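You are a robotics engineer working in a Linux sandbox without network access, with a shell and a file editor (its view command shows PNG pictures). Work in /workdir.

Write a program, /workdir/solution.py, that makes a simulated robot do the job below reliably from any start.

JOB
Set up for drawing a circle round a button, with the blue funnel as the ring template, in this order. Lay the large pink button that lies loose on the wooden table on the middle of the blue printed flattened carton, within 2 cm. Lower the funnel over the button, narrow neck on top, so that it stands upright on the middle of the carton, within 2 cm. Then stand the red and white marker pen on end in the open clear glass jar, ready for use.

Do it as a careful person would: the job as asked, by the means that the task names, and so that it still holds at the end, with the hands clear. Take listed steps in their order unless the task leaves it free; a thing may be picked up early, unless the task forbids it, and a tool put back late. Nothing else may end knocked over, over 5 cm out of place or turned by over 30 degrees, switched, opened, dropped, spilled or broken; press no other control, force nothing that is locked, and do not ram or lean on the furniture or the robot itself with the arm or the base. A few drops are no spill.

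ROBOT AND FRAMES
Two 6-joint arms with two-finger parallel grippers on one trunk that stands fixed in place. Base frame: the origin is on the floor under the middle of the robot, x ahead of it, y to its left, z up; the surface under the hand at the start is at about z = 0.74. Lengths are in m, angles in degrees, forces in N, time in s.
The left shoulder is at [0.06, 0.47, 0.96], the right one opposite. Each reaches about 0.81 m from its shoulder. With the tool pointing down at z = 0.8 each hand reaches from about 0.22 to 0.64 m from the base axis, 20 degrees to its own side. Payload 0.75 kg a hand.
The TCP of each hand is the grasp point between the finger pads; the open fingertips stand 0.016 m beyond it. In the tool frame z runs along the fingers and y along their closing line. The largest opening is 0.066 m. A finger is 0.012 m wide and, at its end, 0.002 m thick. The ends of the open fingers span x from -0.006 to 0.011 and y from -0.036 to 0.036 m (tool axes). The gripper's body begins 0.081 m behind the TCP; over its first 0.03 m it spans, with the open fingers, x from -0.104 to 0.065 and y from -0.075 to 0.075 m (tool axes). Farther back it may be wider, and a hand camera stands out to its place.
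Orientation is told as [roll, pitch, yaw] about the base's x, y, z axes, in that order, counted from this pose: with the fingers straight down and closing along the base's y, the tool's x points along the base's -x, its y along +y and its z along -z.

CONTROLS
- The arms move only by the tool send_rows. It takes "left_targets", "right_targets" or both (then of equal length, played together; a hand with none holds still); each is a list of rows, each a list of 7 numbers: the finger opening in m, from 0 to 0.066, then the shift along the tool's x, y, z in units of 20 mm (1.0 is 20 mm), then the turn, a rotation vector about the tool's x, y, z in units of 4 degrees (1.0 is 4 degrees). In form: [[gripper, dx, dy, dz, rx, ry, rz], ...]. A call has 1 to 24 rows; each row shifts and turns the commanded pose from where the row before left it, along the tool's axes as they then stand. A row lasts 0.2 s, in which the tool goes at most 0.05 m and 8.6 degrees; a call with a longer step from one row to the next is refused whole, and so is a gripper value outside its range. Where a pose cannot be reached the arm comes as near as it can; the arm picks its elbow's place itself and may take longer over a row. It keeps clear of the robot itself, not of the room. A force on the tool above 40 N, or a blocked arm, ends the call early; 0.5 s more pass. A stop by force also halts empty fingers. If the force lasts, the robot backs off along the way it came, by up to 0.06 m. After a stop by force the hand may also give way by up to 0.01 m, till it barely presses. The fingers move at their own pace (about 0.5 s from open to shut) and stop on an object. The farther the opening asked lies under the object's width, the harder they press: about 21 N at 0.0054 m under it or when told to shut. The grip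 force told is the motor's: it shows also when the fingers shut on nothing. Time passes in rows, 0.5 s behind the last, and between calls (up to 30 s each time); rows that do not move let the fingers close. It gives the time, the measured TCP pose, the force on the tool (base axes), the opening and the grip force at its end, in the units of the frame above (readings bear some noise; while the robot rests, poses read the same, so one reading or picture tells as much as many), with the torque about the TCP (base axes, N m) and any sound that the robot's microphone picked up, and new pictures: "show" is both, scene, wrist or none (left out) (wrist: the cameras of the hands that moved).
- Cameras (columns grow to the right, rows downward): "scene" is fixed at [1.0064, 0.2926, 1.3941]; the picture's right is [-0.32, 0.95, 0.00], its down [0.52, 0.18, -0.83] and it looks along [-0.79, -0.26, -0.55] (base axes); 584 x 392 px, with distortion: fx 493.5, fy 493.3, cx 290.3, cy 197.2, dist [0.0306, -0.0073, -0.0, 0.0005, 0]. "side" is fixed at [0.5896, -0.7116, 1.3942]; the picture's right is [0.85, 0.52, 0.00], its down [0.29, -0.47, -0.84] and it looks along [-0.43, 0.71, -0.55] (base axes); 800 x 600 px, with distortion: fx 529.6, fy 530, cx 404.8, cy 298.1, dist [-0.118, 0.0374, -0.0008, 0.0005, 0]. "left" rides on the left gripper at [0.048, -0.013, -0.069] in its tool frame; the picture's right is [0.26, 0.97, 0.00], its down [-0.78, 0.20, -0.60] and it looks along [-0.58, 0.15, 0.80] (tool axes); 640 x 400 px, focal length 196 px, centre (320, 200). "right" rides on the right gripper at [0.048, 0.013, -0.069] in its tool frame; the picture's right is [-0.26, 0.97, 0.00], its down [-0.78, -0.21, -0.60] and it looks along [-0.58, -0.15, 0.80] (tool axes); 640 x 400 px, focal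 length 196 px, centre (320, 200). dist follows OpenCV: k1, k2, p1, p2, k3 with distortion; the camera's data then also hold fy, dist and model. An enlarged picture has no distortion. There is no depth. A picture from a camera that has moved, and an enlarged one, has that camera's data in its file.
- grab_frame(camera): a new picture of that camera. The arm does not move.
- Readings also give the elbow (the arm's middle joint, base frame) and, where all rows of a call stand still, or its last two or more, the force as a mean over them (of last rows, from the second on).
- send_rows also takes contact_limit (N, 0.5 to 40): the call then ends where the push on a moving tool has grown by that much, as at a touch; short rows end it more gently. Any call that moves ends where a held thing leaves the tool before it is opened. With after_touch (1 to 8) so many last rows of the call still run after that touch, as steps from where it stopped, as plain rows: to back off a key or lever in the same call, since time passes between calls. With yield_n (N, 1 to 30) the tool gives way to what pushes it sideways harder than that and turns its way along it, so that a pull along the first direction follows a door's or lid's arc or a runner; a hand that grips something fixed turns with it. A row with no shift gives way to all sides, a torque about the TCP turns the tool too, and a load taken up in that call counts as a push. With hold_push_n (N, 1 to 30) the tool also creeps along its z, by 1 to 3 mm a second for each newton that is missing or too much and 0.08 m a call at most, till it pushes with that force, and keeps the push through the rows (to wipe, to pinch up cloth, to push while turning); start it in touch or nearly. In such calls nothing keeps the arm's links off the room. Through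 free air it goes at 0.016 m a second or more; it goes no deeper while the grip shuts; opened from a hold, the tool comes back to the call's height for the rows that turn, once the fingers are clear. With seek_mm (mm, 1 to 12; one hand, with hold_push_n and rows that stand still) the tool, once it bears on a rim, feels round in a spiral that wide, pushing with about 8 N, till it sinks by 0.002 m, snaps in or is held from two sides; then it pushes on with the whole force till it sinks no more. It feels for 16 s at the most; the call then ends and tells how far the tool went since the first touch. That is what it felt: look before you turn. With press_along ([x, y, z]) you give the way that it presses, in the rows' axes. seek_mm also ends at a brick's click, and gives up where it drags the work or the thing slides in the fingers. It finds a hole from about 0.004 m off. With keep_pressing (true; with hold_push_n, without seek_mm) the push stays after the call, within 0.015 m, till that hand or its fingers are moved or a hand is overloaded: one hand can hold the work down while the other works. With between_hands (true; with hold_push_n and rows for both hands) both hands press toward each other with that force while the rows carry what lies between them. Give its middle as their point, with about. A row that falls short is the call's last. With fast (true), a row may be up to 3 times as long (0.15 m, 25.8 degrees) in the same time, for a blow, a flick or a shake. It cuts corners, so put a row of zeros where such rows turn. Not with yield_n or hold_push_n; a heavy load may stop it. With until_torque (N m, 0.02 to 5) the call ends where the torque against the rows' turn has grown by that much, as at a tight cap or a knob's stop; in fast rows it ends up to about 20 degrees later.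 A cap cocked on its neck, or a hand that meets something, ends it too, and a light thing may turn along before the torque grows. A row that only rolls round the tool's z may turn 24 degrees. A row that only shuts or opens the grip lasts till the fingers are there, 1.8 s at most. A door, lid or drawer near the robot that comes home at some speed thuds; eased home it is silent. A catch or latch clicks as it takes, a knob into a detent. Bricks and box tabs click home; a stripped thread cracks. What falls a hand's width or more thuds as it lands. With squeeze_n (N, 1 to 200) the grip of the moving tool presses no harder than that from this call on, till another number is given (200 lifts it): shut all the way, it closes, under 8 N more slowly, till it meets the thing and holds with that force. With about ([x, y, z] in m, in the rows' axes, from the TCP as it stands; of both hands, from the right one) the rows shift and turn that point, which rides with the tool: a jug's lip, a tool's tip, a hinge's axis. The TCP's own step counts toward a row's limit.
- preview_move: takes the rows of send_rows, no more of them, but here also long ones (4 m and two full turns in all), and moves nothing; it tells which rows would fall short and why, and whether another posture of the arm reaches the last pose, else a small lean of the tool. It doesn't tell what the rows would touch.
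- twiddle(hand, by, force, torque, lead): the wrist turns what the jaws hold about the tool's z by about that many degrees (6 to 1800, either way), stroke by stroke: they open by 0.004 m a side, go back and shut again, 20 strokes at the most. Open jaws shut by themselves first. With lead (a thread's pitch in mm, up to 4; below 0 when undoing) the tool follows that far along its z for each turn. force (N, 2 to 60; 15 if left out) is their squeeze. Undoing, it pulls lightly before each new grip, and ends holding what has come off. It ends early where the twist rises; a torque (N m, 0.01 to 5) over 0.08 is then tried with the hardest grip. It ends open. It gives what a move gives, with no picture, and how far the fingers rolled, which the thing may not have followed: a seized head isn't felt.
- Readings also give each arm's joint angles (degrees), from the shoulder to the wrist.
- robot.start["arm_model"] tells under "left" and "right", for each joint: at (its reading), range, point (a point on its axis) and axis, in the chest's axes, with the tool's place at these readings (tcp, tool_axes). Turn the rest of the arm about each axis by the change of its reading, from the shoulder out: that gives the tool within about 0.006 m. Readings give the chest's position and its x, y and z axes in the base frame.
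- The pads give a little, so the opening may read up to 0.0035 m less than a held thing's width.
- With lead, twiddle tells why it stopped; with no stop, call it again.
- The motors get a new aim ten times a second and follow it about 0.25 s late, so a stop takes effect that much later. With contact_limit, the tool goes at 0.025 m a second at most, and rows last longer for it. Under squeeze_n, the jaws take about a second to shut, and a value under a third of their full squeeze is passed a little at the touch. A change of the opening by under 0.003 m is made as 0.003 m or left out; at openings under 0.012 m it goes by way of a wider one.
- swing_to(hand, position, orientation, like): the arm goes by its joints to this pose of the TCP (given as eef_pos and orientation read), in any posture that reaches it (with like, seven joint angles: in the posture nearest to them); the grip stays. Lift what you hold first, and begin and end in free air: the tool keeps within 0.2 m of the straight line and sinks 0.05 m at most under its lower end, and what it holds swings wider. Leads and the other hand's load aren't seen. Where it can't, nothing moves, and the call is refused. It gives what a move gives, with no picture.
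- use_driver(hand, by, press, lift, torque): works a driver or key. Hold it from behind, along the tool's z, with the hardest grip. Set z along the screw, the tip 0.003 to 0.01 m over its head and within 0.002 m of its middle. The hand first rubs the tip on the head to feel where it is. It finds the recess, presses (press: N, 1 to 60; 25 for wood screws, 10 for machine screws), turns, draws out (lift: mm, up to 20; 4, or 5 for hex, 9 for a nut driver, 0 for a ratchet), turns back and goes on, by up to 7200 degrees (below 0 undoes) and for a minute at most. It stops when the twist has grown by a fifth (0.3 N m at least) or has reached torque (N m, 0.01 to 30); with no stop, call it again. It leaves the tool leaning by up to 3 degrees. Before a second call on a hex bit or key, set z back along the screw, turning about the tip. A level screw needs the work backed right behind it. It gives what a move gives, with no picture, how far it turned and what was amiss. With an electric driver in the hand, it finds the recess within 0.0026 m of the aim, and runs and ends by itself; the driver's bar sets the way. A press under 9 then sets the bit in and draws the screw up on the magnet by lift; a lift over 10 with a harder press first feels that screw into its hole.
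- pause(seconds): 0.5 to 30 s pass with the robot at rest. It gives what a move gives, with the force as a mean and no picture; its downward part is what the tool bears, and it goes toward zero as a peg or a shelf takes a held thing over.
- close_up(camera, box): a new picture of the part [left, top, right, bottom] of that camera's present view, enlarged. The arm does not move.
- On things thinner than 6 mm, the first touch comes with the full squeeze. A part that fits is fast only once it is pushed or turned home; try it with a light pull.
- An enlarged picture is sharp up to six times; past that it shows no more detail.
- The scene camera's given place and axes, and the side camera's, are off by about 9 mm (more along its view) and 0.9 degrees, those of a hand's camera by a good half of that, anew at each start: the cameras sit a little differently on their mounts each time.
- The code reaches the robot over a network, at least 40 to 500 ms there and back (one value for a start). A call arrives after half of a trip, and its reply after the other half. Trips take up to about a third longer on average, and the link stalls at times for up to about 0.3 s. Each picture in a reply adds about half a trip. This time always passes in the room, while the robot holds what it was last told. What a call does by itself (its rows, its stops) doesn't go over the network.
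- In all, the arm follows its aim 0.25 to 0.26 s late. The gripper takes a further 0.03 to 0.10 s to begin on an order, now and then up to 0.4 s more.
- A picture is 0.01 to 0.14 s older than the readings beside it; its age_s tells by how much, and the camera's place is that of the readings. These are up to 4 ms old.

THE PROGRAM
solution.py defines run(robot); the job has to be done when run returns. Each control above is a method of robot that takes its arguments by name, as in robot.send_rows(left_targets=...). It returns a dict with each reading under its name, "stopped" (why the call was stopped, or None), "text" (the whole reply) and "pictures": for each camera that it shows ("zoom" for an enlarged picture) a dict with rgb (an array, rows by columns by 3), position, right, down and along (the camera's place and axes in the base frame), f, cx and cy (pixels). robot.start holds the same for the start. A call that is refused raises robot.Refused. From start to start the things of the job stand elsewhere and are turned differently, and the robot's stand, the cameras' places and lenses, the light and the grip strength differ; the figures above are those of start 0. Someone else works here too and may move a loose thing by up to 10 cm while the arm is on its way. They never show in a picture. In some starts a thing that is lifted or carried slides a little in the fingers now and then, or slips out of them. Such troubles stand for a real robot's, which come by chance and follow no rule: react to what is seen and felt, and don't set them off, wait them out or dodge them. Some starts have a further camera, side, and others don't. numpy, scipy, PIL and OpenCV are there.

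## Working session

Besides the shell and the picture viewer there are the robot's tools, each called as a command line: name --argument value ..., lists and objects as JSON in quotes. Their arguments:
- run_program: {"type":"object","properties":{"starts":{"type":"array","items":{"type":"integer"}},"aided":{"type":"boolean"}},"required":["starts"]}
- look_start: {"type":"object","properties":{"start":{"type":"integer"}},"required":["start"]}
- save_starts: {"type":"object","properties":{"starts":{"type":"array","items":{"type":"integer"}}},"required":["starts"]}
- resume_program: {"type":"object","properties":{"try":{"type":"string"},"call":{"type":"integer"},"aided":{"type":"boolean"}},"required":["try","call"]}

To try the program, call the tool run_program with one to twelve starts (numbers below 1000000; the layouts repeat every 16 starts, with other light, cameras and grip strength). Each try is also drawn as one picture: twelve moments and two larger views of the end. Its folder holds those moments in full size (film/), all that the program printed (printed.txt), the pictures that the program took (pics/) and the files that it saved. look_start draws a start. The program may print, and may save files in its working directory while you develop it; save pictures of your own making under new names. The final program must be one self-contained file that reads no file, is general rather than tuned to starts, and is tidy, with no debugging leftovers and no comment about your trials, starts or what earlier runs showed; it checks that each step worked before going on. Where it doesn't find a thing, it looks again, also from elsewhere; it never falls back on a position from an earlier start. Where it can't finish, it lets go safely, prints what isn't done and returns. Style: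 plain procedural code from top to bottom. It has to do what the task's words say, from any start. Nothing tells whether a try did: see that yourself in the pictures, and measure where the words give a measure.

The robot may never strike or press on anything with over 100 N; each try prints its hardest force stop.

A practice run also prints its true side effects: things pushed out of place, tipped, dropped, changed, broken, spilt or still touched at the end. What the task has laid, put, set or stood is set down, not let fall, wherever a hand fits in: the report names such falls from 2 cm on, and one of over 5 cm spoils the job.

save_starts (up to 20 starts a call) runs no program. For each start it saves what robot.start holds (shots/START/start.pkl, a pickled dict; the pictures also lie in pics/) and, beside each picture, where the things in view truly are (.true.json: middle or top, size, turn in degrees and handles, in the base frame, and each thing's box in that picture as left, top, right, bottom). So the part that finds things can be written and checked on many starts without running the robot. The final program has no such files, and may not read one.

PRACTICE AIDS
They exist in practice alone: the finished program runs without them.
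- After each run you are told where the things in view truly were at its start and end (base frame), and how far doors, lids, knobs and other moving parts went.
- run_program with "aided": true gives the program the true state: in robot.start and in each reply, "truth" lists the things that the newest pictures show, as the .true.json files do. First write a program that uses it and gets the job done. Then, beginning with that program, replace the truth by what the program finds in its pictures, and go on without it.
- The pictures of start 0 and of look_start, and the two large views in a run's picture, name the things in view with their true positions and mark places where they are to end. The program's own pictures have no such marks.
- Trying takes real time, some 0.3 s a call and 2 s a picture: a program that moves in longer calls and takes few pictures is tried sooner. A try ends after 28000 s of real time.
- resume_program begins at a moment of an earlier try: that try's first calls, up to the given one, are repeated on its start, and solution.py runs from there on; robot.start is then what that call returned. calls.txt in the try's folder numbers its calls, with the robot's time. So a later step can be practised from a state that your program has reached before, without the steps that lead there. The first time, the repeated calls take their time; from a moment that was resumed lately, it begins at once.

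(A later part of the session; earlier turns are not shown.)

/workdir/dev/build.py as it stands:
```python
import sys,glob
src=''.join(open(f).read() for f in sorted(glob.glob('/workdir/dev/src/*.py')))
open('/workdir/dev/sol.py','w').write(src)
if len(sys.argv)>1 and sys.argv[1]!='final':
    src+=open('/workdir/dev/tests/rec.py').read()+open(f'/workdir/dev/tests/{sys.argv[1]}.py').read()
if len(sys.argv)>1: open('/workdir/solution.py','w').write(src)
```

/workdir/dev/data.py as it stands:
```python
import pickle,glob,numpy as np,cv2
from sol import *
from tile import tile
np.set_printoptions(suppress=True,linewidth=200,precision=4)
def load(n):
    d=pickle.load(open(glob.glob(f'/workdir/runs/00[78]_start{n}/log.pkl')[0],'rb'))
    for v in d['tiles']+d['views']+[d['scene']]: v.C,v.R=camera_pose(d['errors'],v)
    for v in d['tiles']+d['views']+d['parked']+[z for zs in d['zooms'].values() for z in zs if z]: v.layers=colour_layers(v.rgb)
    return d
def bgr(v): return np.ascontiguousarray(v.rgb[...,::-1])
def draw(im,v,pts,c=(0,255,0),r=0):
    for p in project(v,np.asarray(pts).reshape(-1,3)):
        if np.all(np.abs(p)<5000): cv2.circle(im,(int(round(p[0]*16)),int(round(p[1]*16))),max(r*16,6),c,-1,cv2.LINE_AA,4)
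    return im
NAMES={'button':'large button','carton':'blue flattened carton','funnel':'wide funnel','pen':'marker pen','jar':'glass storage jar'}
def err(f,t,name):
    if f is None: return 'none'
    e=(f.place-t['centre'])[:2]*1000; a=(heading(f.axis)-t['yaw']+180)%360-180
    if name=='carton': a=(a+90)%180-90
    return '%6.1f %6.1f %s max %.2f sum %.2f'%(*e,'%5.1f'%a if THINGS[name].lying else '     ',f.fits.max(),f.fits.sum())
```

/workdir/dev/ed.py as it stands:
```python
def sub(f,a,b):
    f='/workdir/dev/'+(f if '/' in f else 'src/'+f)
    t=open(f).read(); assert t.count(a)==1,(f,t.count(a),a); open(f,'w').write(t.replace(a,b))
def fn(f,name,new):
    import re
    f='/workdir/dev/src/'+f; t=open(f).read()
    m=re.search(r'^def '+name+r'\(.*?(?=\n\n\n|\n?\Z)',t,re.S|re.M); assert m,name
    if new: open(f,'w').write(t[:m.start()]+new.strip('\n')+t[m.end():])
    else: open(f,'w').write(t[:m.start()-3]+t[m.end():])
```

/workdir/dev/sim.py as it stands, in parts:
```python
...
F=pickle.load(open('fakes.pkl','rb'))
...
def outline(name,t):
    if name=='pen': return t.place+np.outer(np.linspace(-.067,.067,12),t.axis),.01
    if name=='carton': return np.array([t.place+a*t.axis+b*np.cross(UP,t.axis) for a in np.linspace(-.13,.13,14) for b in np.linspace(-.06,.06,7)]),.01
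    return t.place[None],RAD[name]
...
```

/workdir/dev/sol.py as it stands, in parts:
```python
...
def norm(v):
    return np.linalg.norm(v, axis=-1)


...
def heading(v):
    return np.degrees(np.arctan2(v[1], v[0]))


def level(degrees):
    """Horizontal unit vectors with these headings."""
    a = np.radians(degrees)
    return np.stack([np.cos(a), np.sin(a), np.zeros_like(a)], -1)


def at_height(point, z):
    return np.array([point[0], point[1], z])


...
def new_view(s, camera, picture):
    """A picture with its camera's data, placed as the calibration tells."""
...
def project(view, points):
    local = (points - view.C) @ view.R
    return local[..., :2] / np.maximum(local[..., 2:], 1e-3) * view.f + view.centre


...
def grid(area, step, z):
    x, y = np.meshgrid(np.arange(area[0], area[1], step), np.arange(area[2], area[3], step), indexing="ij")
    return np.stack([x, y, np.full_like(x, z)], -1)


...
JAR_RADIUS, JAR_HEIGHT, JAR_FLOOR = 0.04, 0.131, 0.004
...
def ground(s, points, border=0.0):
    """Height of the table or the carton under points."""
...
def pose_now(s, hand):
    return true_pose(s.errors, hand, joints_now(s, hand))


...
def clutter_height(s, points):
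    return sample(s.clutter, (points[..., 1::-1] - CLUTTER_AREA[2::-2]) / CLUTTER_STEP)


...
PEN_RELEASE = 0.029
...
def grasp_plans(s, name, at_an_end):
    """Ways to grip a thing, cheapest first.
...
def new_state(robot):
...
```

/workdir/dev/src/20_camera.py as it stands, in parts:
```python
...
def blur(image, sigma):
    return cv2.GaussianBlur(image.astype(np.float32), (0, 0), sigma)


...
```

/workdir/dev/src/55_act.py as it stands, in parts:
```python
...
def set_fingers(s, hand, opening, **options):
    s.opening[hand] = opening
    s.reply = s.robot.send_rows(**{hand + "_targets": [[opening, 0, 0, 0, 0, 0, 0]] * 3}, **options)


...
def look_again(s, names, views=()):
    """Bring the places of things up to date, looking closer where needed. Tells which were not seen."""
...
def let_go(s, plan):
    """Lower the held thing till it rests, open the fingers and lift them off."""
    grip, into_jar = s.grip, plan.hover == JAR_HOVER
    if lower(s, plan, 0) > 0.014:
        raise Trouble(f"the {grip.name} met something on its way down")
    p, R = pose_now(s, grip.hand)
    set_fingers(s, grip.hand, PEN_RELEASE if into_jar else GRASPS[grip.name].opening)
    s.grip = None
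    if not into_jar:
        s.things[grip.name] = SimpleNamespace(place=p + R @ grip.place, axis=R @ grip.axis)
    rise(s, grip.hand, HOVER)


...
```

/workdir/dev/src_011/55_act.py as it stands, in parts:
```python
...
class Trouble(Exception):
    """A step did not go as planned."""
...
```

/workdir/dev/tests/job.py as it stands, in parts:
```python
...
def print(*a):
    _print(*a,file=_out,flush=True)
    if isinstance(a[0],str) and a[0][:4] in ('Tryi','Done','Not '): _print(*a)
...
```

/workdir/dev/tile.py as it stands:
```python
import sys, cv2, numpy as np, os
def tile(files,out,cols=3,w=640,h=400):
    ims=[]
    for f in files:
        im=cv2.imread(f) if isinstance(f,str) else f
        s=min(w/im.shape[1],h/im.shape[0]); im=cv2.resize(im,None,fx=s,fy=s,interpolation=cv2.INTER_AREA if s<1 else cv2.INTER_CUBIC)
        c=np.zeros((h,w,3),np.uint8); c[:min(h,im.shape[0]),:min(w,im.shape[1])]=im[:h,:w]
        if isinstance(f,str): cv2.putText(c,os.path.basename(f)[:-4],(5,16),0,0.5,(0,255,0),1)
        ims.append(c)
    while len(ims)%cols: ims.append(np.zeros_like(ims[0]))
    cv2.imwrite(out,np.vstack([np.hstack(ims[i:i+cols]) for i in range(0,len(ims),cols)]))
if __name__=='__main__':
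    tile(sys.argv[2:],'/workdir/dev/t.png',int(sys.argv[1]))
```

```bash
cd /workdir/dev; export OMP_NUM_THREADS=1; cat > e1.py <<'E'
from ed import *
sub('55_act.py','''    p, R = pose_now(s, grip.hand)
    set_fingers(s, grip.hand, PEN_RELEASE''','''    p, R = pose_now(s, grip.hand)
    if into_jar:
        look_again(s, ["jar"])
        if norm((p + R @ grip.place - s.things["jar"].place)[:2]) > JAR_RADIUS:
            raise Trouble("the pen is beside the jar")
    set_fingers(s, grip.hand, PEN_RELEASE''')
E
python3 e1.py; python3 build.py
cat > sim2.py <<'E'
"""pen dropped anywhere near the jar: is there a grasp?"""
from sim import *
def one(n,k):
    s=copy.deepcopy(F[n]); rng=np.random.default_rng(k*100+n)
    for m in ('button','funnel'): s.things[m].place=at_height(s.things['carton'].place,.744)
    t=s.things['pen']; j=s.things['jar'].place
    while True:
        t.place=at_height(j+level(rng.uniform(0,360))*.2*np.sqrt(rng.uniform()),.749); t.axis=level(rng.uniform(0,360)); a,r=outline('pen',t)
        if a[:,0].min()<.2 or sol.clutter_height(s,a).max()>0: continue
        if all(norm((a[:,None]-outline(m,s.things[m])[0])[...,:2]).min()>r+outline(m,s.things[m])[1] for m in('jar','funnel')): break
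    t.place[2]=sol.ground(s,t.place)+.009
    P=sol.grasp_plans(s,'pen',False) or sol.grasp_plans(s,'pen',True)
    return bool(P),n%16,t.place[:2].round(3),round(heading(t.axis)),(t.place-j)[:2].round(3),round(norm((a-j)[:,:2]).min()*1000-49),round(norm((a-s.things['funnel'].place)[:,:2]).min()*1000-74)
from multiprocessing import Pool
with Pool(2) as P: R=P.starmap(one,[(n,k) for n in range(16,32) for k in range(int(sys.argv[1]))],1)
for r in [r for r in R if not r[0]][:25]: print(*r[1:])
print(sum(r[0] for r in R),len(R))
E
time python3 sim2.py 12
```

```text
4 [0.495 0.332] 156 [-0.016 -0.057] 10 188
11 [0.624 0.355] 108 [0.085 0.035] 42 266
12 [0.612 0.309] -146 [ 0.076 -0.07 ] 51 200
12 [0.702 0.47 ] -164 [0.166 0.091] 76 374
188 192
real	1m8.494s
user	2m14.525s
sys	0m0.193s
```

save_starts --starts '[1000,1001,1002,1003,1004,1005,1006,1007,1008,1009,1010,1011,1012,1013,1014,1015,1016,1017,1018,1019]'

```text
shots/1000: start.pkl, pics/000_scene.true.json, pics/000_right.true.json, pics/000_left.true.json, pics/000_side.true.json
shots/1001: start.pkl, pics/000_scene.true.json, pics/000_right.true.json, pics/000_left.true.json, pics/000_side.true.json
shots/1002: start.pkl, pics/000_scene.true.json, pics/000_right.true.json, pics/000_left.true.json, pics/000_side.true.json
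shots/1003: start.pkl, pics/000_scene.true.json, pics/000_right.true.json, pics/000_left.true.json, pics/000_side.true.json
shots/1004: start.pkl, pics/000_scene.true.json, pics/000_right.true.json, pics/000_left.true.json, pics/000_side.true.json
shots/1005: start.pkl, pics/000_scene.true.json, pics/000_right.true.json, pics/000_left.true.json, pics/000_side.true.json
shots/1006: start.pkl, pics/000_scene.true.json, pics/000_right.true.json, pics/000_left.true.json, pics/000_side.true.json
shots/1007: start.pkl, pics/000_scene.true.json, pics/000_right.true.json, pics/000_left.true.json, pics/000_side.true.json
shots/1008: start.pkl, pics/000_scene.true.json, pics/000_right.true.json, pics/000_left.true.json, pics/000_side.true.json
shots/1009: start.pkl, pics/000_scene.true.json, pics/000_right.true.json, pics/000_left.true.json, pics/000_side.true.json
shots/1010: start.pkl, pics/000_scene.true.json, pics/000_right.true.json, pics/000_left.true.json, pics/000_side.true.json
shots/1011: start.pkl, pics/000_scene.true.json, pics/000_right.true.json, pics/000_left.true.json, pics/000_side.true.json
shots/1012: start.pkl, pics/000_scene.true.json, pics/000_right.true.json, pics/000_left.true.json, pics/000_side.true.json
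shots/1013: start.pkl, pics/000_scene.true.json, pics/000_right.true.json, pics/000_left.true.json, pics/000_side.true.json
shots/1014: start.pkl, pics/000_scene.true.json, pics/000_right.true.json, pics/000_left.true.json, pics/000_side.true.json
shots/1015: start.pkl, pics/000_scene.true.json, pics/000_right.true.json, pics/000_left.true.json, pics/000_side.true.json
shots/1016: start.pkl, pics/000_scene.true.json, pics/000_right.true.json, pics/000_left.true.json, pics/000_side.true.json
shots/1017: start.pkl, pics/000_scene.true.json, pics/000_right.true.json, pics/000_left.true.json, pics/000_side.true.json
shots/1018: start.pkl, pics/000_scene.true.json, pics/000_right.true.json, pics/000_left.true.json, pics/000_side.true.json
shots/1019: start.pkl, pics/000_scene.true.json, pics/000_right.true.json, pics/000_left.true.json, pics/000_side.true.json
```

```bash
cd /workdir; ls shots | wc -l; ls shots/1000/pics; python3 -c "
import json;d=json.load(open('shots/1000/pics/000_scene.true.json'));print(str(d)[:700])"; cat dev/data.py | head -30
```

```text
60
000_left.json
000_left.png
000_left.true.json
000_right.json
000_right.png
000_right.true.json
000_scene.json
000_scene.png
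000_scene.true.json
000_side.json
000_side.png
000_side.true.json
{'time_s': 0.0, 'things': [{'name': 'large button', 'centre': [0.584, -0.059, 0.742], 'size': [0.021, 0.02, 0.004], 'yaw': 27.0, 'tilt': 0, 'foot_top_z': [0.74, 0.744], 'box': [147, 346, 160, 358]}, {'name': 'blue flattened carton', 'centre': [0.355, 0.089, 0.742], 'size': [0.279, 0.138, 0.004], 'yaw': -147.0, 'tilt': 0, 'foot_top_z': [0.74, 0.744], 'box': [211, 216, 331, 328]}, {'name': 'wide funnel', 'centre': [0.297, -0.169, 0.777], 'size': [0.13, 0.13, 0.075], 'yaw': 102.0, 'tilt': 0, 'foot_top_z': [0.74, 0.815], 'box': [118, 199, 182, 256]}, {'name': 'marker pen', 'centre': [0.307, 0.459, 0.749], 'size': [0.135, 0.02, 0.018], 'yaw': -51.0, 'tilt': 0, 'foot_top_z': [0.74, 0.758], 'box': 
import pickle,glob,numpy as np,cv2
from sol import *
from tile import tile
np.set_printoptions(suppress=True,linewidth=200,precision=4)
def load(n):
    d=pickle.load(open(glob.glob(f'/workdir/runs/00[78]_start{n}/log.pkl')[0],'rb'))
    for v in d['tiles']+d['views']+[d['scene']]: v.C,v.R=camera_pose(d['errors'],v)
    for v in d['tiles']+d['views']+d['parked']+[z for zs in d['zooms'].values() for z in zs if z]: v.layers=colour_layers(v.rgb)
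    return d
def bgr(v): return np.ascontiguousarray(v.rgb[...,::-1])
def draw(im,v,pts,c=(0,255,0),r=0):
    for p in project(v,np.asarray(pts).reshape(-1,3)):
        if np.all(np.abs(p)<5000): cv2.circle(im,(int(round(p[0]*16)),int(round(p[1]*16))),max(r*16,6),c,-1,cv2.LINE_AA,4)
    return im
NAMES={'button':'large button','carton':'blue flattened carton','funnel':'wide funnel','pen':'marker pen','jar':'glass storage jar'}
def err(f,t,name):
    if f is None: return 'none'
    e=(f.place-t['centre'])[:2]*1000; a=(heading(f.axis)-t['yaw']+180)%360-180
    if name=='carton': a=(a+90)%180-90
    return '%6.1f %6.1f %s max %.2f sum %.2f'%(*e,'%5.1f'%a if THINGS[name].lying else '     ',f.fits.max(),f.fits.sum())
```

```bash
cd /workdir/dev; export OMP_NUM_THREADS=1; cat > col.py <<'E'
from data import *
import json,collections,sol
D=collections.defaultdict(list)
for d in sorted(glob.glob('/workdir/shots/*')):
    st=pickle.load(open(d+'/start.pkl','rb')); s=new_state(SimpleNamespace(start=st))
    T={t['name']:t for t in json.load(open(d+'/pics/000_scene.true.json'))['things'] if t['centre'][1]<.55}
    for cam in ('scene','left','right'):
        v=new_view(s,cam,st['pictures'][cam]); hsv=cv2.cvtColor(cv2.GaussianBlur(v.rgb,(0,0),.6),cv2.COLOR_RGB2HSV).astype(float)
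        H,S,V=hsv.transpose(2,0,1)
        def stat(key,mask,layer,wrap=False):
            if mask.sum()<12: return
            h=H[mask]; h=np.where(h<60,h+180,h) if wrap else h
            D[key,cam=='scene'].append([np.median(h),np.median(S[mask]),np.median(V[mask]),(v.layers[layer][mask]>.5).mean(),int(d.split('/')[-1])])
        def near(name,r):
            m=np.zeros(H.shape,np.uint8); c=np.array(T[NAMES[name]]['centre']); p=project(v,c); dep=(c-v.C)@v.R[:,2]
            if dep>.05 and np.all(np.abs(p)<2000): cv2.circle(m,tuple(int(x) for x in p),int(v.f*(r+(.015 if cam=='scene' else .04))/dep),1,-1)
            return m>0
        er=lambda m,k=3: cv2.erode(m.astype(np.uint8),np.ones((k,k),np.uint8))>0
        m=np.zeros(H.shape,np.uint8); P=project(v,grid((.25,.55,-.35,.45),.004,.74).reshape(-1,3)).astype(int); P=P[np.all((P>=0)&(P<H.shape[::-1]),1)]; m[P[:,1],P[:,0]]=1
        stat('wood',(m>0)&(H<40)&(H>3)&(S>35)&(V>50),'wood')
        stat('teal',er(near('carton',.06)&(H>70)&(H<112)&(S>40)&(V>30))&~near('funnel',.06),'teal')
        stat('blue',er(near('funnel',.05)&(H>100)&(H<135)&(S>60)&(V>30))&~near('carton',.14),'blue')
        if NAMES['button'] in T: stat('pink',er(near('button',.01)&((H>140)|(H<3))&(S>40)&(V>60)),'pink',True)
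        stat('red',er(near('pen',.06)&((H>160)|(H<9))&(S>80)&(V>40),2),'red',True)
        stat('white',er(near('pen',.03)&(S<80)&(V>100),2)&~near('carton',.1),'white')
for k in sorted(D):
    a=np.array(D[k]); print(k,len(a),*['%s %.0f/%.0f/%.0f'%(n,a[:,i].min(),np.median(a[:,i]),a[:,i].max()) for i,n in enumerate('HSV')],'cover',np.sort(a[:,3])[:4].round(2),a[a[:,3].argsort()[:3],4])
E
python3 col.py 2>&1 | tail -15
```

```text
('blue', False) 99 H 111/112/114 S 141/168/189 V 76/138/228 cover [0.97 0.97 0.98 0.99] [ 107. 1015.  108.]
('blue', True) 60 H 110/112/113 S 149/164/177 V 128/174/247 cover [0.95 0.95 0.96 0.96] [ 14.   0. 105.]
('pink', False) 31 H 162/167/172 S 90/158/169 V 178/215/249 cover [1. 1. 1. 1.] [ 0.  1. 10.]
('pink', True) 45 H 161/167/170 S 74/157/170 V 176/220/252 cover [1. 1. 1. 1.] [  0.   1. 100.]
('red', False) 95 H 178/181/184 S 123/156/174 V 119/157/247 cover [0.76 0.81 0.83 0.86] [1005.    9. 1018.]
('red', True) 60 H 180/182/184 S 130/164/179 V 119/160/217 cover [0.76 0.83 0.86 0.87] [ 103. 1016. 1019.]
('teal', False) 101 H 95/99/101 S 108/149/165 V 99/148/211 cover [0.96 0.96 0.96 0.96] [  19. 1016.  107.]
('teal', True) 60 H 96/99/101 S 132/160/184 V 121/144/194 cover [0.98 0.98 0.99 0.99] [ 108.    8. 1015.]
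('white', False) 91 H 13/83/140 S 1/11/41 V 165/212/255 cover [0.91 0.92 0.93 0.93] [ 107. 1011.    3.]
('white', True) 60 H 12/22/116 S 4/12/40 V 171/214/255 cover [0.75 0.86 0.89 0.9 ] [  10.  103. 1018.]
('wood', False) 120 H 15/18/20 S 132/152/171 V 139/185/245 cover [0.87 0.91 0.92 0.93] [  19. 1011. 1004.]
('wood', True) 60 H 16/18/20 S 129/158/171 V 147/182/242 cover [0.92 0.95 0.96 0.98] [1011.  115.  101.]
```

save_starts --starts '[1020,1021,1022,1023,1024,1025,1026,1027,1028,1029,1030,1031,1032,1033,1034,1035,1036,1037,1038,1039]'

```text
shots/1020: start.pkl, pics/000_scene.true.json, pics/000_right.true.json, pics/000_left.true.json, pics/000_side.true.json
shots/1021: start.pkl, pics/000_scene.true.json, pics/000_right.true.json, pics/000_left.true.json, pics/000_side.true.json
shots/1022: start.pkl, pics/000_scene.true.json, pics/000_right.true.json, pics/000_left.true.json, pics/000_side.true.json
shots/1023: start.pkl, pics/000_scene.true.json, pics/000_right.true.json, pics/000_left.true.json, pics/000_side.true.json
shots/1024: start.pkl, pics/000_scene.true.json, pics/000_right.true.json, pics/000_left.true.json, pics/000_side.true.json
shots/1025: start.pkl, pics/000_scene.true.json, pics/000_right.true.json, pics/000_left.true.json, pics/000_side.true.json
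shots/1026: start.pkl, pics/000_scene.true.json, pics/000_right.true.json, pics/000_left.true.json, pics/000_side.true.json
shots/1027: start.pkl, pics/000_scene.true.json, pics/000_right.true.json, pics/000_left.true.json, pics/000_side.true.json
shots/1028: start.pkl, pics/000_scene.true.json, pics/000_right.true.json, pics/000_left.true.json, pics/000_side.true.json
shots/1029: start.pkl, pics/000_scene.true.json, pics/000_right.true.json, pics/000_left.true.json, pics/000_side.true.json
shots/1030: start.pkl, pics/000_scene.true.json, pics/000_right.true.json, pics/000_left.true.json, pics/000_side.true.json
shots/1031: start.pkl, pics/000_scene.true.json, pics/000_right.true.json, pics/000_left.true.json, pics/000_side.true.json
shots/1032: start.pkl, pics/000_scene.true.json, pics/000_right.true.json, pics/000_left.true.json, pics/000_side.true.json
shots/1033: start.pkl, pics/000_scene.true.json, pics/000_right.true.json, pics/000_left.true.json, pics/000_side.true.json
shots/1034: start.pkl, pics/000_scene.true.json, pics/000_right.true.json, pics/000_left.true.json, pics/000_side.true.json
shots/1035: start.pkl, pics/000_scene.true.json, pics/000_right.true.json, pics/000_left.true.json, pics/000_side.true.json
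shots/1036: start.pkl, pics/000_scene.true.json, pics/000_right.true.json, pics/000_left.true.json, pics/000_side.true.json
shots/1037: start.pkl, pics/000_scene.true.json, pics/000_right.true.json, pics/000_left.true.json, pics/000_side.true.json
shots/1038: start.pkl, pics/000_scene.true.json, pics/000_right.true.json, pics/000_left.true.json, pics/000_side.true.json
shots/1039: start.pkl, pics/000_scene.true.json, pics/000_right.true.json, pics/000_left.true.json, pics/000_side.true.json
```

save_starts --starts '[1040,1041,1042,1043,1044,1045,1046,1047,1048,1049,1050,1051,1052,1053,1054,1055,1056,1057,1058,1059]'

```text
shots/1040: start.pkl, pics/000_scene.true.json, pics/000_right.true.json, pics/000_left.true.json, pics/000_side.true.json
shots/1041: start.pkl, pics/000_scene.true.json, pics/000_right.true.json, pics/000_left.true.json, pics/000_side.true.json
shots/1042: start.pkl, pics/000_scene.true.json, pics/000_right.true.json, pics/000_left.true.json, pics/000_side.true.json
shots/1043: start.pkl, pics/000_scene.true.json, pics/000_right.true.json, pics/000_left.true.json, pics/000_side.true.json
shots/1044: start.pkl, pics/000_scene.true.json, pics/000_right.true.json, pics/000_left.true.json, pics/000_side.true.json
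shots/1045: start.pkl, pics/000_scene.true.json, pics/000_right.true.json, pics/000_left.true.json, pics/000_side.true.json
shots/1046: start.pkl, pics/000_scene.true.json, pics/000_right.true.json, pics/000_left.true.json, pics/000_side.true.json
shots/1047: start.pkl, pics/000_scene.true.json, pics/000_right.true.json, pics/000_left.true.json, pics/000_side.true.json
shots/1048: start.pkl, pics/000_scene.true.json, pics/000_right.true.json, pics/000_left.true.json, pics/000_side.true.json
shots/1049: start.pkl, pics/000_scene.true.json, pics/000_right.true.json, pics/000_left.true.json, pics/000_side.true.json
shots/1050: start.pkl, pics/000_scene.true.json, pics/000_right.true.json, pics/000_left.true.json, pics/000_side.true.json
shots/1051: start.pkl, pics/000_scene.true.json, pics/000_right.true.json, pics/000_left.true.json, pics/000_side.true.json
shots/1052: start.pkl, pics/000_scene.true.json, pics/000_right.true.json, pics/000_left.true.json, pics/000_side.true.json
shots/1053: start.pkl, pics/000_scene.true.json, pics/000_right.true.json, pics/000_left.true.json, pics/000_side.true.json
shots/1054: start.pkl, pics/000_scene.true.json, pics/000_right.true.json, pics/000_left.true.json, pics/000_side.true.json
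shots/1055: start.pkl, pics/000_scene.true.json, pics/000_right.true.json, pics/000_left.true.json, pics/000_side.true.json
shots/1056: start.pkl, pics/000_scene.true.json, pics/000_right.true.json, pics/000_left.true.json, pics/000_side.true.json
shots/1057: start.pkl, pics/000_scene.true.json, pics/000_right.true.json, pics/000_left.true.json, pics/000_side.true.json
shots/1058: start.pkl, pics/000_scene.true.json, pics/000_right.true.json, pics/000_left.true.json, pics/000_side.true.json
shots/1059: start.pkl, pics/000_scene.true.json, pics/000_right.true.json, pics/000_left.true.json, pics/000_side.true.json
```

save_starts --starts '[1060,1061,1062,1063,1064,1065,1066,1067,1068,1069,1070,1071,1072,1073,1074,1075,1076,1077,1078,1079]'

```text
shots/1060: start.pkl, pics/000_scene.true.json, pics/000_right.true.json, pics/000_left.true.json, pics/000_side.true.json
shots/1061: start.pkl, pics/000_scene.true.json, pics/000_right.true.json, pics/000_left.true.json, pics/000_side.true.json
shots/1062: start.pkl, pics/000_scene.true.json, pics/000_right.true.json, pics/000_left.true.json, pics/000_side.true.json
shots/1063: start.pkl, pics/000_scene.true.json, pics/000_right.true.json, pics/000_left.true.json, pics/000_side.true.json
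shots/1064: start.pkl, pics/000_scene.true.json, pics/000_right.true.json, pics/000_left.true.json, pics/000_side.true.json
shots/1065: start.pkl, pics/000_scene.true.json, pics/000_right.true.json, pics/000_left.true.json, pics/000_side.true.json
shots/1066: start.pkl, pics/000_scene.true.json, pics/000_right.true.json, pics/000_left.true.json, pics/000_side.true.json
shots/1067: start.pkl, pics/000_scene.true.json, pics/000_right.true.json, pics/000_left.true.json, pics/000_side.true.json
shots/1068: start.pkl, pics/000_scene.true.json, pics/000_right.true.json, pics/000_left.true.json, pics/000_side.true.json
shots/1069: start.pkl, pics/000_scene.true.json, pics/000_right.true.json, pics/000_left.true.json, pics/000_side.true.json
shots/1070: start.pkl, pics/000_scene.true.json, pics/000_right.true.json, pics/000_left.true.json, pics/000_side.true.json
shots/1071: start.pkl, pics/000_scene.true.json, pics/000_right.true.json, pics/000_left.true.json, pics/000_side.true.json
shots/1072: start.pkl, pics/000_scene.true.json, pics/000_right.true.json, pics/000_left.true.json, pics/000_side.true.json
shots/1073: start.pkl, pics/000_scene.true.json, pics/000_right.true.json, pics/000_left.true.json, pics/000_side.true.json
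shots/1074: start.pkl, pics/000_scene.true.json, pics/000_right.true.json, pics/000_left.true.json, pics/000_side.true.json
shots/1075: start.pkl, pics/000_scene.true.json, pics/000_right.true.json, pics/000_left.true.json, pics/000_side.true.json
shots/1076: start.pkl, pics/000_scene.true.json, pics/000_right.true.json, pics/000_left.true.json, pics/000_side.true.json
shots/1077: start.pkl, pics/000_scene.true.json, pics/000_right.true.json, pics/000_left.true.json, pics/000_side.true.json
shots/1078: start.pkl, pics/000_scene.true.json, pics/000_right.true.json, pics/000_left.true.json, pics/000_side.true.json
shots/1079: start.pkl, pics/000_scene.true.json, pics/000_right.true.json, pics/000_left.true.json, pics/000_side.true.json
```

```bash
cd /workdir/dev; export OMP_NUM_THREADS=1; python3 -c "
from ed import *
sub('20_camera.py','(hue <= 104)','(hue <= 105)')"; python3 build.py job; cat >> col.py <<'E'
for k in (('wood',True),('wood',False),('pink',True),('white',True)):
    a=np.array(D[k]); print(k,*['%s lo %s hi %s'%(n,a[a[:,i].argsort()[:2],4].astype(int),a[a[:,i].argsort()[-2:],4].astype(int)) for i,n in enumerate('HSV')])
E
python3 col.py 2>&1 | tail -16; cat > sharp.py <<'E'
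from data import *
R=[]
for d in sorted(glob.glob('/workdir/shots/*')):
    st=pickle.load(open(d+'/start.pkl','rb')); s=new_state(SimpleNamespace(start=st)); r=[int(d.split('/')[-1])]
    for cam in ('scene','left','right'):
        v=new_view(s,cam,st['pictures'][cam]); g=v.rgb.mean(-1).astype(np.float32); hp=g-blur(g,1); e=np.abs(blur(g,1)-blur(g,3))
        r+=[np.median(np.abs(hp)),np.percentile(np.abs(hp),99.5)/np.percentile(e,99.5)]
    v=s.scene; r+=[v.f,*v.C]; R.append(r)
R=np.array(R)
for i,n in enumerate('noiseS sharpS noiseL sharpL noiseR sharpR f x y z'.split(),1):
    o=R[:,i].argsort(); print(n,np.percentile(R[:,i],[0,50,100]).round(2),R[o[:2],0].astype(int),R[o[-2:],0].astype(int))
E
python3 sharp.py
```

```text
('blue', False) 202 H 110/112/114 S 130/168/189 V 74/142/254 cover [0.88 0.9  0.91 0.92] [1066. 1060. 1034.]
('blue', True) 120 H 110/112/113 S 146/162/177 V 128/176/247 cover [0.95 0.95 0.95 0.95] [1079.   14. 1064.]
('pink', False) 64 H 162/167/172 S 77/158/172 V 162/208/252 cover [0.94 1.   1.   1.  ] [1048.    0.   10.]
('pink', True) 96 H 157/167/170 S 68/156/174 V 167/225/252 cover [0.71 0.8  0.93 1.  ] [1025. 1073. 1064.]
('red', False) 185 H 178/181/184 S 123/154/191 V 111/161/247 cover [0.76 0.76 0.81 0.83] [1005. 1022.    9.]
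('red', True) 120 H 180/182/185 S 130/164/182 V 113/161/241 cover [0.65 0.76 0.79 0.8 ] [1041.  103. 1069.]
('teal', False) 195 H 95/99/101 S 107/149/175 V 99/150/239 cover [0.94 0.94 0.95 0.96] [1045. 1052. 1029.]
('teal', True) 120 H 96/99/101 S 132/160/184 V 118/148/206 cover [0.98 0.98 0.98 0.98] [ 108. 1044.    8.]
('white', False) 178 H 6/62/140 S 1/11/73 V 158/217/255 cover [0.   0.77 0.86 0.91] [1027. 1072. 1044.]
('white', True) 120 H 10/23/138 S 3/12/40 V 163/218/255 cover [0.75 0.86 0.88 0.88] [  10.  103. 1037.]
('wood', False) 240 H 13/18/21 S 120/152/188 V 139/187/254 cover [0.85 0.87 0.88 0.91] [1075.   19. 1027.]
('wood', True) 120 H 16/18/20 S 129/158/172 V 147/184/252 cover [0.92 0.95 0.96 0.96] [1011.  115. 1039.]
('wood', True) H lo [1004 1053] hi [1001 1069] S lo [ 101 1069] hi [1042 1028] V lo [ 118 1075] hi [1025 1052]
('wood', False) H lo [1027  107] hi [1075 1039] S lo [1052 1039] hi [ 107 1027] V lo [110 117] hi [1048 1039]
('pink', True) H lo [1025 1015] hi [ 103 1041] S lo [1025 1047] hi [1034 1042] V lo [1027 1059] hi [ 106 1057]
('white', True) H lo [1042 1053] hi [1010 1058] S lo [1023 1051] hi [108 103] V lo [1037 1054] hi [1052  114]
noiseS [0.65 1.09 1.73] [1009 1071] [1057 1014]
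sharpS [0.61 0.91 1.26] [1034  105] [ 100 1030]
noiseL [0.52 0.96 1.69] [1035 1017] [1007 1053]
sharpL [0.44 0.84 1.6 ] [1026  118] [119   4]
noiseR [0.5  0.91 1.57] [101   2] [   4 1044]
sharpR [0.44 0.84 1.73] [  3 101] [1062  111]
f [315.7  435.55 523.1 ] [1011  103] [8 9]
x [0.16 0.92 1.51] [101 108] [1042 1043]
y [-1.02 -0.19  0.81] [1039 1021] [12 10]
z [1.37 1.59 2.  ] [1010  111] [   2 1039]
```

run_program --starts '[1025,1027,1039,1052,1075,1034,1011,1048,1043,1014,1073,1041]' --aided true

```text
start 1025: the program ran to its end; ended at 440 s after 266 calls; force stops 0; side effects: none; picture: runs/019_start1025/film.png
truly, at the start (base frame, m): large button middle [0.59, -0.127, 0.742], turned 8.0 degrees; blue flattened carton middle [0.321, 0.015, 0.742], turned 35.0 degrees; wide funnel middle [0.264, -0.257, 0.777], turned -43.0 degrees; marker pen middle [0.259, 0.238, 0.749], turned 117.0 degrees; glass storage jar middle [0.365, 0.242, 0.806], turned -21.0 degrees
truly, at the end (base frame, m): large button middle [0.32, 0.013, 0.745], turned 37.0 degrees; blue flattened carton middle [0.32, 0.013, 0.742], turned 35.0 degrees; wide funnel middle [0.32, 0.015, 0.781], turned -25.0 degrees; marker pen middle [0.362, 0.233, 0.812], turned -96.0 degrees; glass storage jar middle [0.365, 0.242, 0.806], turned -21.0 degrees
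Done.

start 1027: the program ran to its end; ended at 449 s after 283 calls; force stops 0; side effects: none; picture: runs/019_start1027/film.png
truly, at the start (base frame, m): large button middle [0.644, -0.219, 0.742], turned 20.0 degrees; blue flattened carton middle [0.544, -0.028, 0.742], turned 13.0 degrees; wide funnel middle [0.534, -0.333, 0.777], turned 137.0 degrees; marker pen middle [0.487, 0.187, 0.749], turned -66.0 degrees; glass storage jar middle [0.477, 0.324, 0.806], turned -15.0 degrees
truly, at the end (base frame, m): large button middle [0.543, -0.03, 0.745], turned 45.0 degrees; blue flattened carton middle [0.542, -0.03, 0.742], turned 13.0 degrees; wide funnel middle [0.545, -0.03, 0.781], turned 163.0 degrees; marker pen middle [0.473, 0.308, 0.812], turned -91.0 degrees; glass storage jar middle [0.477, 0.324, 0.806], turned -15.0 degrees
Done.

start 1039: the program ran to its end; ended at 558 s after 283 calls; force stops 0; side effects: none; picture: runs/019_start1039/film.png
truly, at the start (base frame, m): large button middle [0.577, -0.097, 0.742], turned 139.0 degrees; blue flattened carton middle [0.391, 0.003, 0.742], turned -30.0 degrees; wide funnel middle [0.338, -0.236, 0.777], turned -169.0 degrees; marker pen middle [0.395, 0.361, 0.749], turned -108.0 degrees; glass storage jar middle [0.517, 0.238, 0.806], turned 165.0 degrees
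truly, at the end (base frame, m): large button middle [0.391, 0.002, 0.745], turned 158.0 degrees; blue flattened carton middle [0.39, 0.002, 0.742], turned -30.0 degrees; wide funnel middle [0.39, 0.003, 0.781], turned -144.0 degrees; marker pen middle [0.523, 0.242, 0.812], turned 61.0 degrees; glass storage jar middle [0.517, 0.238, 0.806], turned 165.0 degrees
Trying again: the funnel met something on its way down
Trying again: the funnel met something on its way down
Done.

start 1052: the program ran to its end; ended at 604 s after 385 calls; force stops 0; side effects: large button was let fall 5 cm into its place; picture: runs/019_start1052/film.png
truly, at the start (base frame, m): large button middle [0.606, -0.146, 0.742], turned 58.0 degrees; blue flattened carton middle [0.317, 0.136, 0.742], turned -1.0 degrees; wide funnel middle [0.451, -0.281, 0.777], turned 8.0 degrees; marker pen middle [0.371, 0.31, 0.749], turned -70.0 degrees; glass storage jar middle [0.539, 0.373, 0.806], turned 40.0 degrees; bag of safety pins middle [0.606, 0.205, 0.747], turned 90.0 degrees; bag of white labels middle [0.629, 0.212, 0.751], turned 90.0 degrees; bag of olive buttons middle [0.682, 0.271, 0.747], turned 90.0 degrees; bag of slate buttons middle [0.692, 0.237, 0.75], turned 90.0 degrees; bag of brass rings middle [0.693, 0.187, 0.748], turned 90.0 degrees; sack of offcuts middle [0.66, 0.628, 0.854], turned 90.0 degrees
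truly, at the end (base frame, m): large button middle [0.318, 0.136, 0.745], turned -7.0 degrees; blue flattened carton middle [0.317, 0.136, 0.742], turned -1.0 degrees; wide funnel middle [0.316, 0.137, 0.781], turned 90.0 degrees; marker pen middle [0.541, 0.368, 0.812], turned -45.0 degrees; glass storage jar middle [0.539, 0.373, 0.806], turned 40.0 degrees
Trying again: stopped in row 5 (right hand): the held thing left the tool; the commanded pose is now the measured one
Trying again: stopped in row 20 (right hand): the held thing left the tool; the commanded pose is now the measured one
Trying again: stopped in row 7 (left hand): the held thing left the tool; the commanded pose is now the measured one
Done.

start 1075: the program ran to its end; ended at 482 s after 286 calls; force stops 0; side effects: none; picture: runs/019_start1075/film.png
truly, at the start (base frame, m): large button middle [0.644, -0.219, 0.742], turned 20.0 degrees; blue flattened carton middle [0.544, -0.028, 0.742], turned 13.0 degrees; wide funnel middle [0.534, -0.333, 0.777], turned 137.0 degrees; marker pen middle [0.487, 0.187, 0.749], turned -66.0 degrees; glass storage jar middle [0.477, 0.324, 0.806], turned -15.0 degrees
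truly, at the end (base frame, m): large button middle [0.544, -0.026, 0.745], turned 44.0 degrees; blue flattened carton middle [0.544, -0.029, 0.742], turned 13.0 degrees; wide funnel middle [0.543, -0.027, 0.781], turned 162.0 degrees; marker pen middle [0.47, 0.312, 0.812], turned -114.0 degrees; glass storage jar middle [0.477, 0.324, 0.806], turned -15.0 degrees
Done.

start 1034: the program ran to its end; ended at 449 s after 290 calls; force stops 0; side effects: none; picture: runs/019_start1034/film.png
truly, at the start (base frame, m): large button middle [0.547, -0.152, 0.742], turned -159.0 degrees; blue flattened carton middle [0.33, 0.059, 0.742], turned 170.0 degrees; wide funnel middle [0.342, -0.23, 0.777], turned -126.0 degrees; marker pen middle [0.266, 0.403, 0.749], turned 155.0 degrees; glass storage jar middle [0.425, 0.324, 0.806], turned 65.0 degrees
truly, at the end (base frame, m): large button middle [0.33, 0.056, 0.745], turned -129.0 degrees; blue flattened carton middle [0.33, 0.059, 0.742], turned 171.0 degrees; wide funnel middle [0.329, 0.061, 0.781], turned -97.0 degrees; marker pen middle [0.43, 0.312, 0.812], turned -117.0 degrees; glass storage jar middle [0.425, 0.324, 0.806], turned 65.0 degrees
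Done.

start 1011: the program ran to its end; ended at 484 s after 295 calls; force stops 0; side effects: none; picture: runs/019_start1011/film.png
truly, at the start (base frame, m): large button middle [0.644, -0.219, 0.742], turned 20.0 degrees; blue flattened carton middle [0.544, -0.028, 0.742], turned 13.0 degrees; wide funnel middle [0.534, -0.333, 0.777], turned 137.0 degrees; marker pen middle [0.487, 0.187, 0.749], turned -66.0 degrees; glass storage jar middle [0.477, 0.324, 0.806], turned -15.0 degrees
truly, at the end (base frame, m): large button middle [0.545, -0.033, 0.745], turned 44.0 degrees; blue flattened carton middle [0.546, -0.035, 0.742], turned 13.0 degrees; wide funnel middle [0.546, -0.034, 0.781], turned 162.0 degrees; marker pen middle [0.482, 0.316, 0.812], turned -32.0 degrees; glass storage jar middle [0.477, 0.324, 0.806], turned -15.0 degrees
Done.

start 1048: the program ran to its end; ended at 557 s after 303 calls; force stops 0; side effects: none; picture: runs/019_start1048/film.png
truly, at the start (base frame, m): large button middle [0.584, -0.059, 0.742], turned 27.0 degrees; blue flattened carton middle [0.355, 0.089, 0.742], turned -147.0 degrees; wide funnel middle [0.297, -0.169, 0.777], turned 102.0 degrees; marker pen middle [0.307, 0.459, 0.749], turned -51.0 degrees; glass storage jar middle [0.484, 0.284, 0.806], turned -102.0 degrees
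truly, at the end (base frame, m): large button middle [0.355, 0.091, 0.745], turned 52.0 degrees; blue flattened carton middle [0.355, 0.088, 0.742], turned -147.0 degrees; wide funnel middle [0.357, 0.091, 0.781], turned 128.0 degrees; marker pen middle [0.49, 0.277, 0.812], turned -67.0 degrees; glass storage jar middle [0.484, 0.284, 0.806], turned -102.0 degrees
Done.

start 1043: the program ran to its end; ended at 482 s after 315 calls; force stops 0; side effects: none; picture: runs/019_start1043/film.png
truly, at the start (base frame, m): large button middle [0.644, -0.219, 0.742], turned 20.0 degrees; blue flattened carton middle [0.544, -0.028, 0.742], turned 13.0 degrees; wide funnel middle [0.534, -0.333, 0.777], turned 137.0 degrees; marker pen middle [0.487, 0.187, 0.749], turned -66.0 degrees; glass storage jar middle [0.477, 0.324, 0.806], turned -15.0 degrees
truly, at the end (base frame, m): large button middle [0.543, -0.03, 0.745], turned 40.0 degrees; blue flattened carton middle [0.544, -0.028, 0.742], turned 13.0 degrees; wide funnel middle [0.543, -0.028, 0.781], turned 165.0 degrees; marker pen middle [0.473, 0.317, 0.812], turned -91.0 degrees; glass storage jar middle [0.477, 0.324, 0.806], turned -15.0 degrees
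Trying again: stopped in row 10 (right hand): the held thing left the tool; the commanded pose is now the measured one
Done.

start 1014: the program ran to its end; ended at 434 s after 237 calls; force stops 0; side effects: none; picture: runs/019_start1014/film.png
truly, at the start (base frame, m): large button middle [0.585, -0.118, 0.742], turned 86.0 degrees; blue flattened carton middle [0.309, -0.008, 0.742], turned -118.0 degrees; wide funnel middle [0.341, -0.304, 0.777], turned -167.0 degrees; marker pen middle [0.336, 0.231, 0.749], turned 164.0 degrees; glass storage jar middle [0.472, 0.328, 0.806], turned -37.0 degrees; bag of safety pins middle [0.606, 0.206, 0.747], turned 90.0 degrees; bag of white labels middle [0.629, 0.213, 0.751], turned 90.0 degrees
truly, at the end (base frame, m): large button middle [0.308, -0.011, 0.745], turned 114.0 degrees; blue flattened carton middle [0.307, -0.012, 0.742], turned -118.0 degrees; wide funnel middle [0.309, -0.012, 0.781], turned -137.0 degrees; marker pen middle [0.478, 0.332, 0.812], turned 47.0 degrees; glass storage jar middle [0.472, 0.328, 0.806], turned -37.0 degrees
Done.

start 1073: the program ran to its end; ended at 526 s after 369 calls; force stops 0; side effects: none; picture: runs/019_start1073/film.png
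truly, at the start (base frame, m): large button middle [0.59, -0.127, 0.742], turned 8.0 degrees; blue flattened carton middle [0.321, 0.015, 0.742], turned 35.0 degrees; wide funnel middle [0.264, -0.257, 0.777], turned -43.0 degrees; marker pen middle [0.259, 0.238, 0.749], turned 117.0 degrees; glass storage jar middle [0.365, 0.242, 0.806], turned -21.0 degrees; bag of safety pins middle [0.556, 0.205, 0.747], turned 90.0 degrees; bag of white labels middle [0.579, 0.212, 0.751], turned 90.0 degrees; bag of black cord ends middle [0.615, 0.121, 0.747], turned 90.0 degrees
truly, at the end (base frame, m): large button middle [0.321, 0.013, 0.745], turned 35.0 degrees; blue flattened carton middle [0.32, 0.013, 0.742], turned 34.0 degrees; wide funnel middle [0.321, 0.014, 0.781], turned -24.0 degrees; marker pen middle [0.366, 0.233, 0.812], turned 106.0 degrees; glass storage jar middle [0.365, 0.242, 0.806], turned -21.0 degrees
Trying again: stopped in row 9 (right hand): the held thing left the tool; the commanded pose is now the measured one
Trying again: stopped in row 9 (right hand): the held thing left the tool; the commanded pose is now the measured one
Done.

start 1041: the program ran to its end; ended at 507 s after 308 calls; force stops 0; side effects: none; picture: runs/019_start1041/film.png
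truly, at the start (base frame, m): large button middle [0.59, -0.127, 0.742], turned 8.0 degrees; blue flattened carton middle [0.321, 0.015, 0.742], turned 35.0 degrees; wide funnel middle [0.264, -0.257, 0.777], turned -43.0 degrees; marker pen middle [0.259, 0.238, 0.749], turned 117.0 degrees; glass storage jar middle [0.365, 0.242, 0.806], turned -21.0 degrees; bag of safety pins middle [0.556, 0.205, 0.747], turned 90.0 degrees; bag of white labels middle [0.579, 0.212, 0.751], turned 90.0 degrees; bag of black cord ends middle [0.615, 0.121, 0.747], turned 90.0 degrees
truly, at the end (base frame, m): large button middle [0.321, 0.012, 0.745], turned 30.0 degrees; blue flattened carton middle [0.322, 0.012, 0.742], turned 35.0 degrees; wide funnel middle [0.323, 0.014, 0.781], turned -23.0 degrees; marker pen middle [0.303, 0.202, 0.812], turned -101.0 degrees; glass storage jar middle [0.308, 0.216, 0.806], turned -15.0 degrees
Trying again: stopped in row 18 (right hand): the held thing left the tool; the commanded pose is now the measured one
Done.
```

```bash
cd /workdir; cd dev; python3 ev.py 019 | cut -c1-420 | head -12; cd ..; awk '/NEXT funnel/{f=1} /NEXT pen/{f=0} f' runs/019_start1039/dev.txt | cut -c1-160; grep -n "notice jar\|KEPT" runs/019_start1041/dev.txt | cut -c1-160; sed -n 8,16p runs/019_start1011/dev.txt | cut -c1-160
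```

```text
019_start1011   #94..95 t 197..198 blue flattened carton moved [ 4. -4.  0.]
019_start1041   #80 t 187 STOP 9.8s after grip, 18 (right hand): the held thin z 68 |  #249..250 t 420..426 glass storage jar moved [-57. -26.   0.]
019_start1043   #122 t 234 STOP 3.1s after grip, 10 (right hand): the held thin z 118
019_start1048   #117..118 t 260..265 wide funnel moved [ 81. -26.   0.]
019_start1052   #83 t 193 STOP 7.5s after grip, 5 (right hand): the held thing z 61 |  #133 t 257 STOP 10.7s after grip, 20 (right hand): the held thin z 76 |  #277 t 458 STOP 2.5s after grip, 7 (left hand): the held thing  z 56
019_start1073   #132 t 242 STOP 7.5s after grip, 9 (right hand): the held thing z 133 |  #178 t 290 STOP 3.2s after grip, 9 (right hand): the held thing z 116
 237 #106 NEXT funnel button 1.6 funnel 243.0
 261 #113   notice funnel True [ 0.335  -0.2977  0.74  ] hd 0 moved 58.2 [0.87 0.66 0.68]
 261 #113   notice carton True [ 0.3924 -0.0029  0.744 ] hd 150 moved 0.4 [0.47 0.41 0.44]
 271 #119   notice carton True [ 0.3928 -0.0024  0.744 ] hd 149 moved 0.6 [0.33 0.35 0.31]
 271 #119 lower right p [ 0.3364 -0.2958  0.808 ] az 45 tilt 0 flip 0 cost 0.6
       20:(-0.5 0.5 0.5|6) 12:(-0.6 -0.7 -0.5|4) 5:(-0.8 -0.7 -0.4|5) 0:(-0.3 0.4 -0.3|6) left -0.3
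 287 #126   fingers 0 0.0562 13.0 [ 0.3361 -0.2959  0.8068]
 292 #128   carry 28 top 64 room 95
 300 #134 lower right p [ 0.3936 -0.0006  0.8108] az 70 tilt 0 flip 0 cost 0.8
       30:(0.5 1.5 1.0|4) 20:(-0.1 0.7 0.2|5) 12:(0.6 1.2 4.1|6) 5:(1.2 2.7 10.1|16) left 15.1
Trying again: the funnel met something on its way down
 311 #139   ASIDE right p [ 0.3812 -0.1879  0.8068] az 60 tilt 0 flip 0 cost 1.1
 311 #139   carry 23 top 52 room 102
 318 #141 lower right p [ 0.3812 -0.1879  0.8068] az 60 tilt 0 flip 0 cost 1.1
       30:(1.2 -0.0 5.0|6) 20:(0.2 -0.0 1.0|6) 12:(1.8 0.3 4.1|14) 5:(3.4 2.0 9.2|19) left 14.2
Trying again: the funnel met something on its way down
 327 #146   ASIDE right p [ 0.3812 -0.1879  0.8068] az 60 tilt 0 flip 0 cost 0.6
 327 #146   carry 4 top 50 room 118
 331 #147 lower right p [ 0.3812 -0.1879  0.8068] az 60 tilt 0 flip 0 cost 0.6
       5:(1.4 2.0 7.2|17) 0:(2.0 2.5 8.4|20) 0:(2.1 1.9 5.3|19) 0:(1.9 1.4 3.1|16) left 3.1
 345 #156   fingers 0.066 0.0659 0.2 [ 0.3788 -0.191   0.7974]
 358 #164   notice funnel True [ 0.3801 -0.1839  0.74  ] hd 0 moved 5.9 [0.68 0.84 0.26]
 358 #168   notice button True [ 0.3941 -0.0023  0.744 ] hd 0 moved 0.1 [0.75 0.76 0.62]
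 358 #172 NEXT funnel button 1.8 funnel 181.8
 383 #180 lower right p [ 0.3811 -0.1841  0.8086] az 45 tilt 5 flip 0 cost 0.8
       20:(0.4 -0.7 0.7|5) 12:(-0.0 -0.6 0.5|5) 5:(-0.3 0.1 -0.2|4) 0:(-0.9 0.6 -0.3|5) left -0.3
 398 #187   fingers 0 0.0558 12.3 [ 0.3805 -0.1839  0.8083]
 403 #189   carry 18 top 51 room 117
 408 #194 lower right p [ 0.3935 -0.0017  0.8123] az 60 tilt 5 flip 0 cost 0.7
       20:(-0.9 -0.3 -1.8|1) 12:(-1.4 -1.5 -2.3|3) 5:(-1.5 -1.6 -2.7|2) 0:(0.2 0.7 1.5|4) left 1.5
 421 #201   fingers 0.066 0.0659 0.0 [ 0.3941 -0.0015  0.8128]
 436 #214   notice button False None  moved -1.0 None
6: 118 #48   notice jar True [0.3719 0.2428 0.74  ] hd 0 moved -1.0 0.75
17: 228 #117   notice jar True [0.3719 0.2431 0.74  ] hd 0 moved 0.7 [0.43 0.08 0.14]
22: 246 #130   notice jar True [0.372  0.2434 0.74  ] hd 0 moved 0.3 [0.44 0.   0.31]
32: 315 #175   notice jar True [0.3722 0.2431 0.74  ] hd 0 moved 3.0 [0.44 0.   0.37]
52: 428 #255   notice jar True [0.3148 0.2166 0.74  ] hd 0 moved 61.4 [0.51 0.51 0.25]
 167 #73 lower right p [ 0.6401 -0.2192  0.7579] az 15 tilt 25 flip 0 cost 1.9
       12:(1.4 -1.5 -1.0|6) 5:(2.0 1.3 3.2|4) -1:(1.6 1.3 3.5|4) -1:(1.1 0.8 1.3|5) left -0.2
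 178 #81   fingers 0 0.0195 22.0 [ 0.642  -0.221   0.7576]
 183 #83   carry 7 top 50 room 49
 187 #88 lower right p [ 0.5407 -0.0274  0.7619] az 40 tilt 25 flip 0 cost 1.0
       20:(-0.8 0.4 -1.5|5) 12:(-0.2 1.7 1.7|5) 5:(-0.9 -0.2 -2.4|5) -0:(0.7 0.1 -0.9|6) left -0.9
 198 #95   fingers 0.038 0.0375 0.1 [ 0.542  -0.0268  0.7608]
 213 #104   notice carton True [ 0.542  -0.0344  0.744 ] hd 13 moved 7.1 [0.72 0.5  0.23]
 213 #109   notice button True [ 0.5424 -0.0322  0.744 ] hd 0 moved 5.1 [0.81 0.71 0.  ]
```

```bash
cd /workdir; python3 - <<'E'
import pickle,numpy as np
for d,i in (('019_start1073',132),('019_start1052',83),('019_start1041',80),('014_start44',83)):
    L=pickle.load(open(f'runs/{d}/log.pkl','rb'))
    print(d,' | '.join('%s n%d w %.4f F %.0f z %.3f %s'%(n[:4],len(k.get('right_targets',[])),r['right_grip_width'],r['right_grip_force'],r['right_eef_pos'][2],r.get('sound','')) for n,k,r in L[i-3:i+1] if 'right_grip_width' in r and 'right_targets' in k))
print(L[83][2].keys())
E
grep -h "SEARCH button" -A1 runs/019_start{1073,1052,1041}/dev.txt | grep notice | cut -c1-120;  grep -h -B6 "Trying" runs/019_start1073/dev.txt | grep "lower\|fingers 0 " | cut -c1-120
```

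```text
019_start1073 send n3 w 0.0546 F 12 z 0.808  | send n8 w 0.0546 F 12 z 0.857  | send n24 w 0.0278 F 0 z 0.873 
019_start1052 send n3 w 0.0195 F 21 z 0.754  | send n9 w 0.0195 F 21 z 0.792  | send n24 w 0.0000 F 16 z 0.801 
019_start1041 send n3 w 0.0195 F 24 z 0.757  | send n12 w 0.0195 F 23 z 0.803  | send n24 w 0.0000 F 18 z 0.808 
014_start44 send n3 w 0.0194 F 30 z 0.754  | send n9 w 0.0194 F 30 z 0.796  | send n24 w 0.0000 F 24 z 0.805 
dict_keys(['stopped', 't', 'left_eef_pos', 'left_orientation', 'left_ft_force', 'left_ft_torque', 'left_grip_width', 'left_grip_force', 'left_joint angles', 'left_elbow', 'right_eef_pos', 'right_orientation', 'right_ft_force', 'right_ft_torque', 'right_grip_width', 'right_grip_force', 'right_joint angles', 'right_elbow', "right joints allow a turn about the tool's z of", 'chest position', 'chest axes', 'stopped in row 19 (right hand)', 'truth'])
 204 #110   notice button True [ 0.5249 -0.0807  0.74  ] hd 0 moved -1.0 0.97
 270 #160   notice button True [0.3491 0.1188 0.744 ] hd 0 moved -1.0 1.0
 198 #105   notice button True [ 0.4149 -0.0064  0.744 ] hd 0 moved -1.0 1.0
 223 #122 lower right p [ 0.2721 -0.2581  0.808 ] az 30 tilt 0 flip 0 cost 0.6
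 234 #129   fingers 0 0.0546 12.4 [ 0.2709 -0.2587  0.8067]
 275 #170 lower right p [ 0.3059 -0.1853  0.808 ] az 45 tilt 0 flip 0 cost 0.6
 287 #177   fingers 0 0.0564 12.1 [ 0.3053 -0.1862  0.8068]
```

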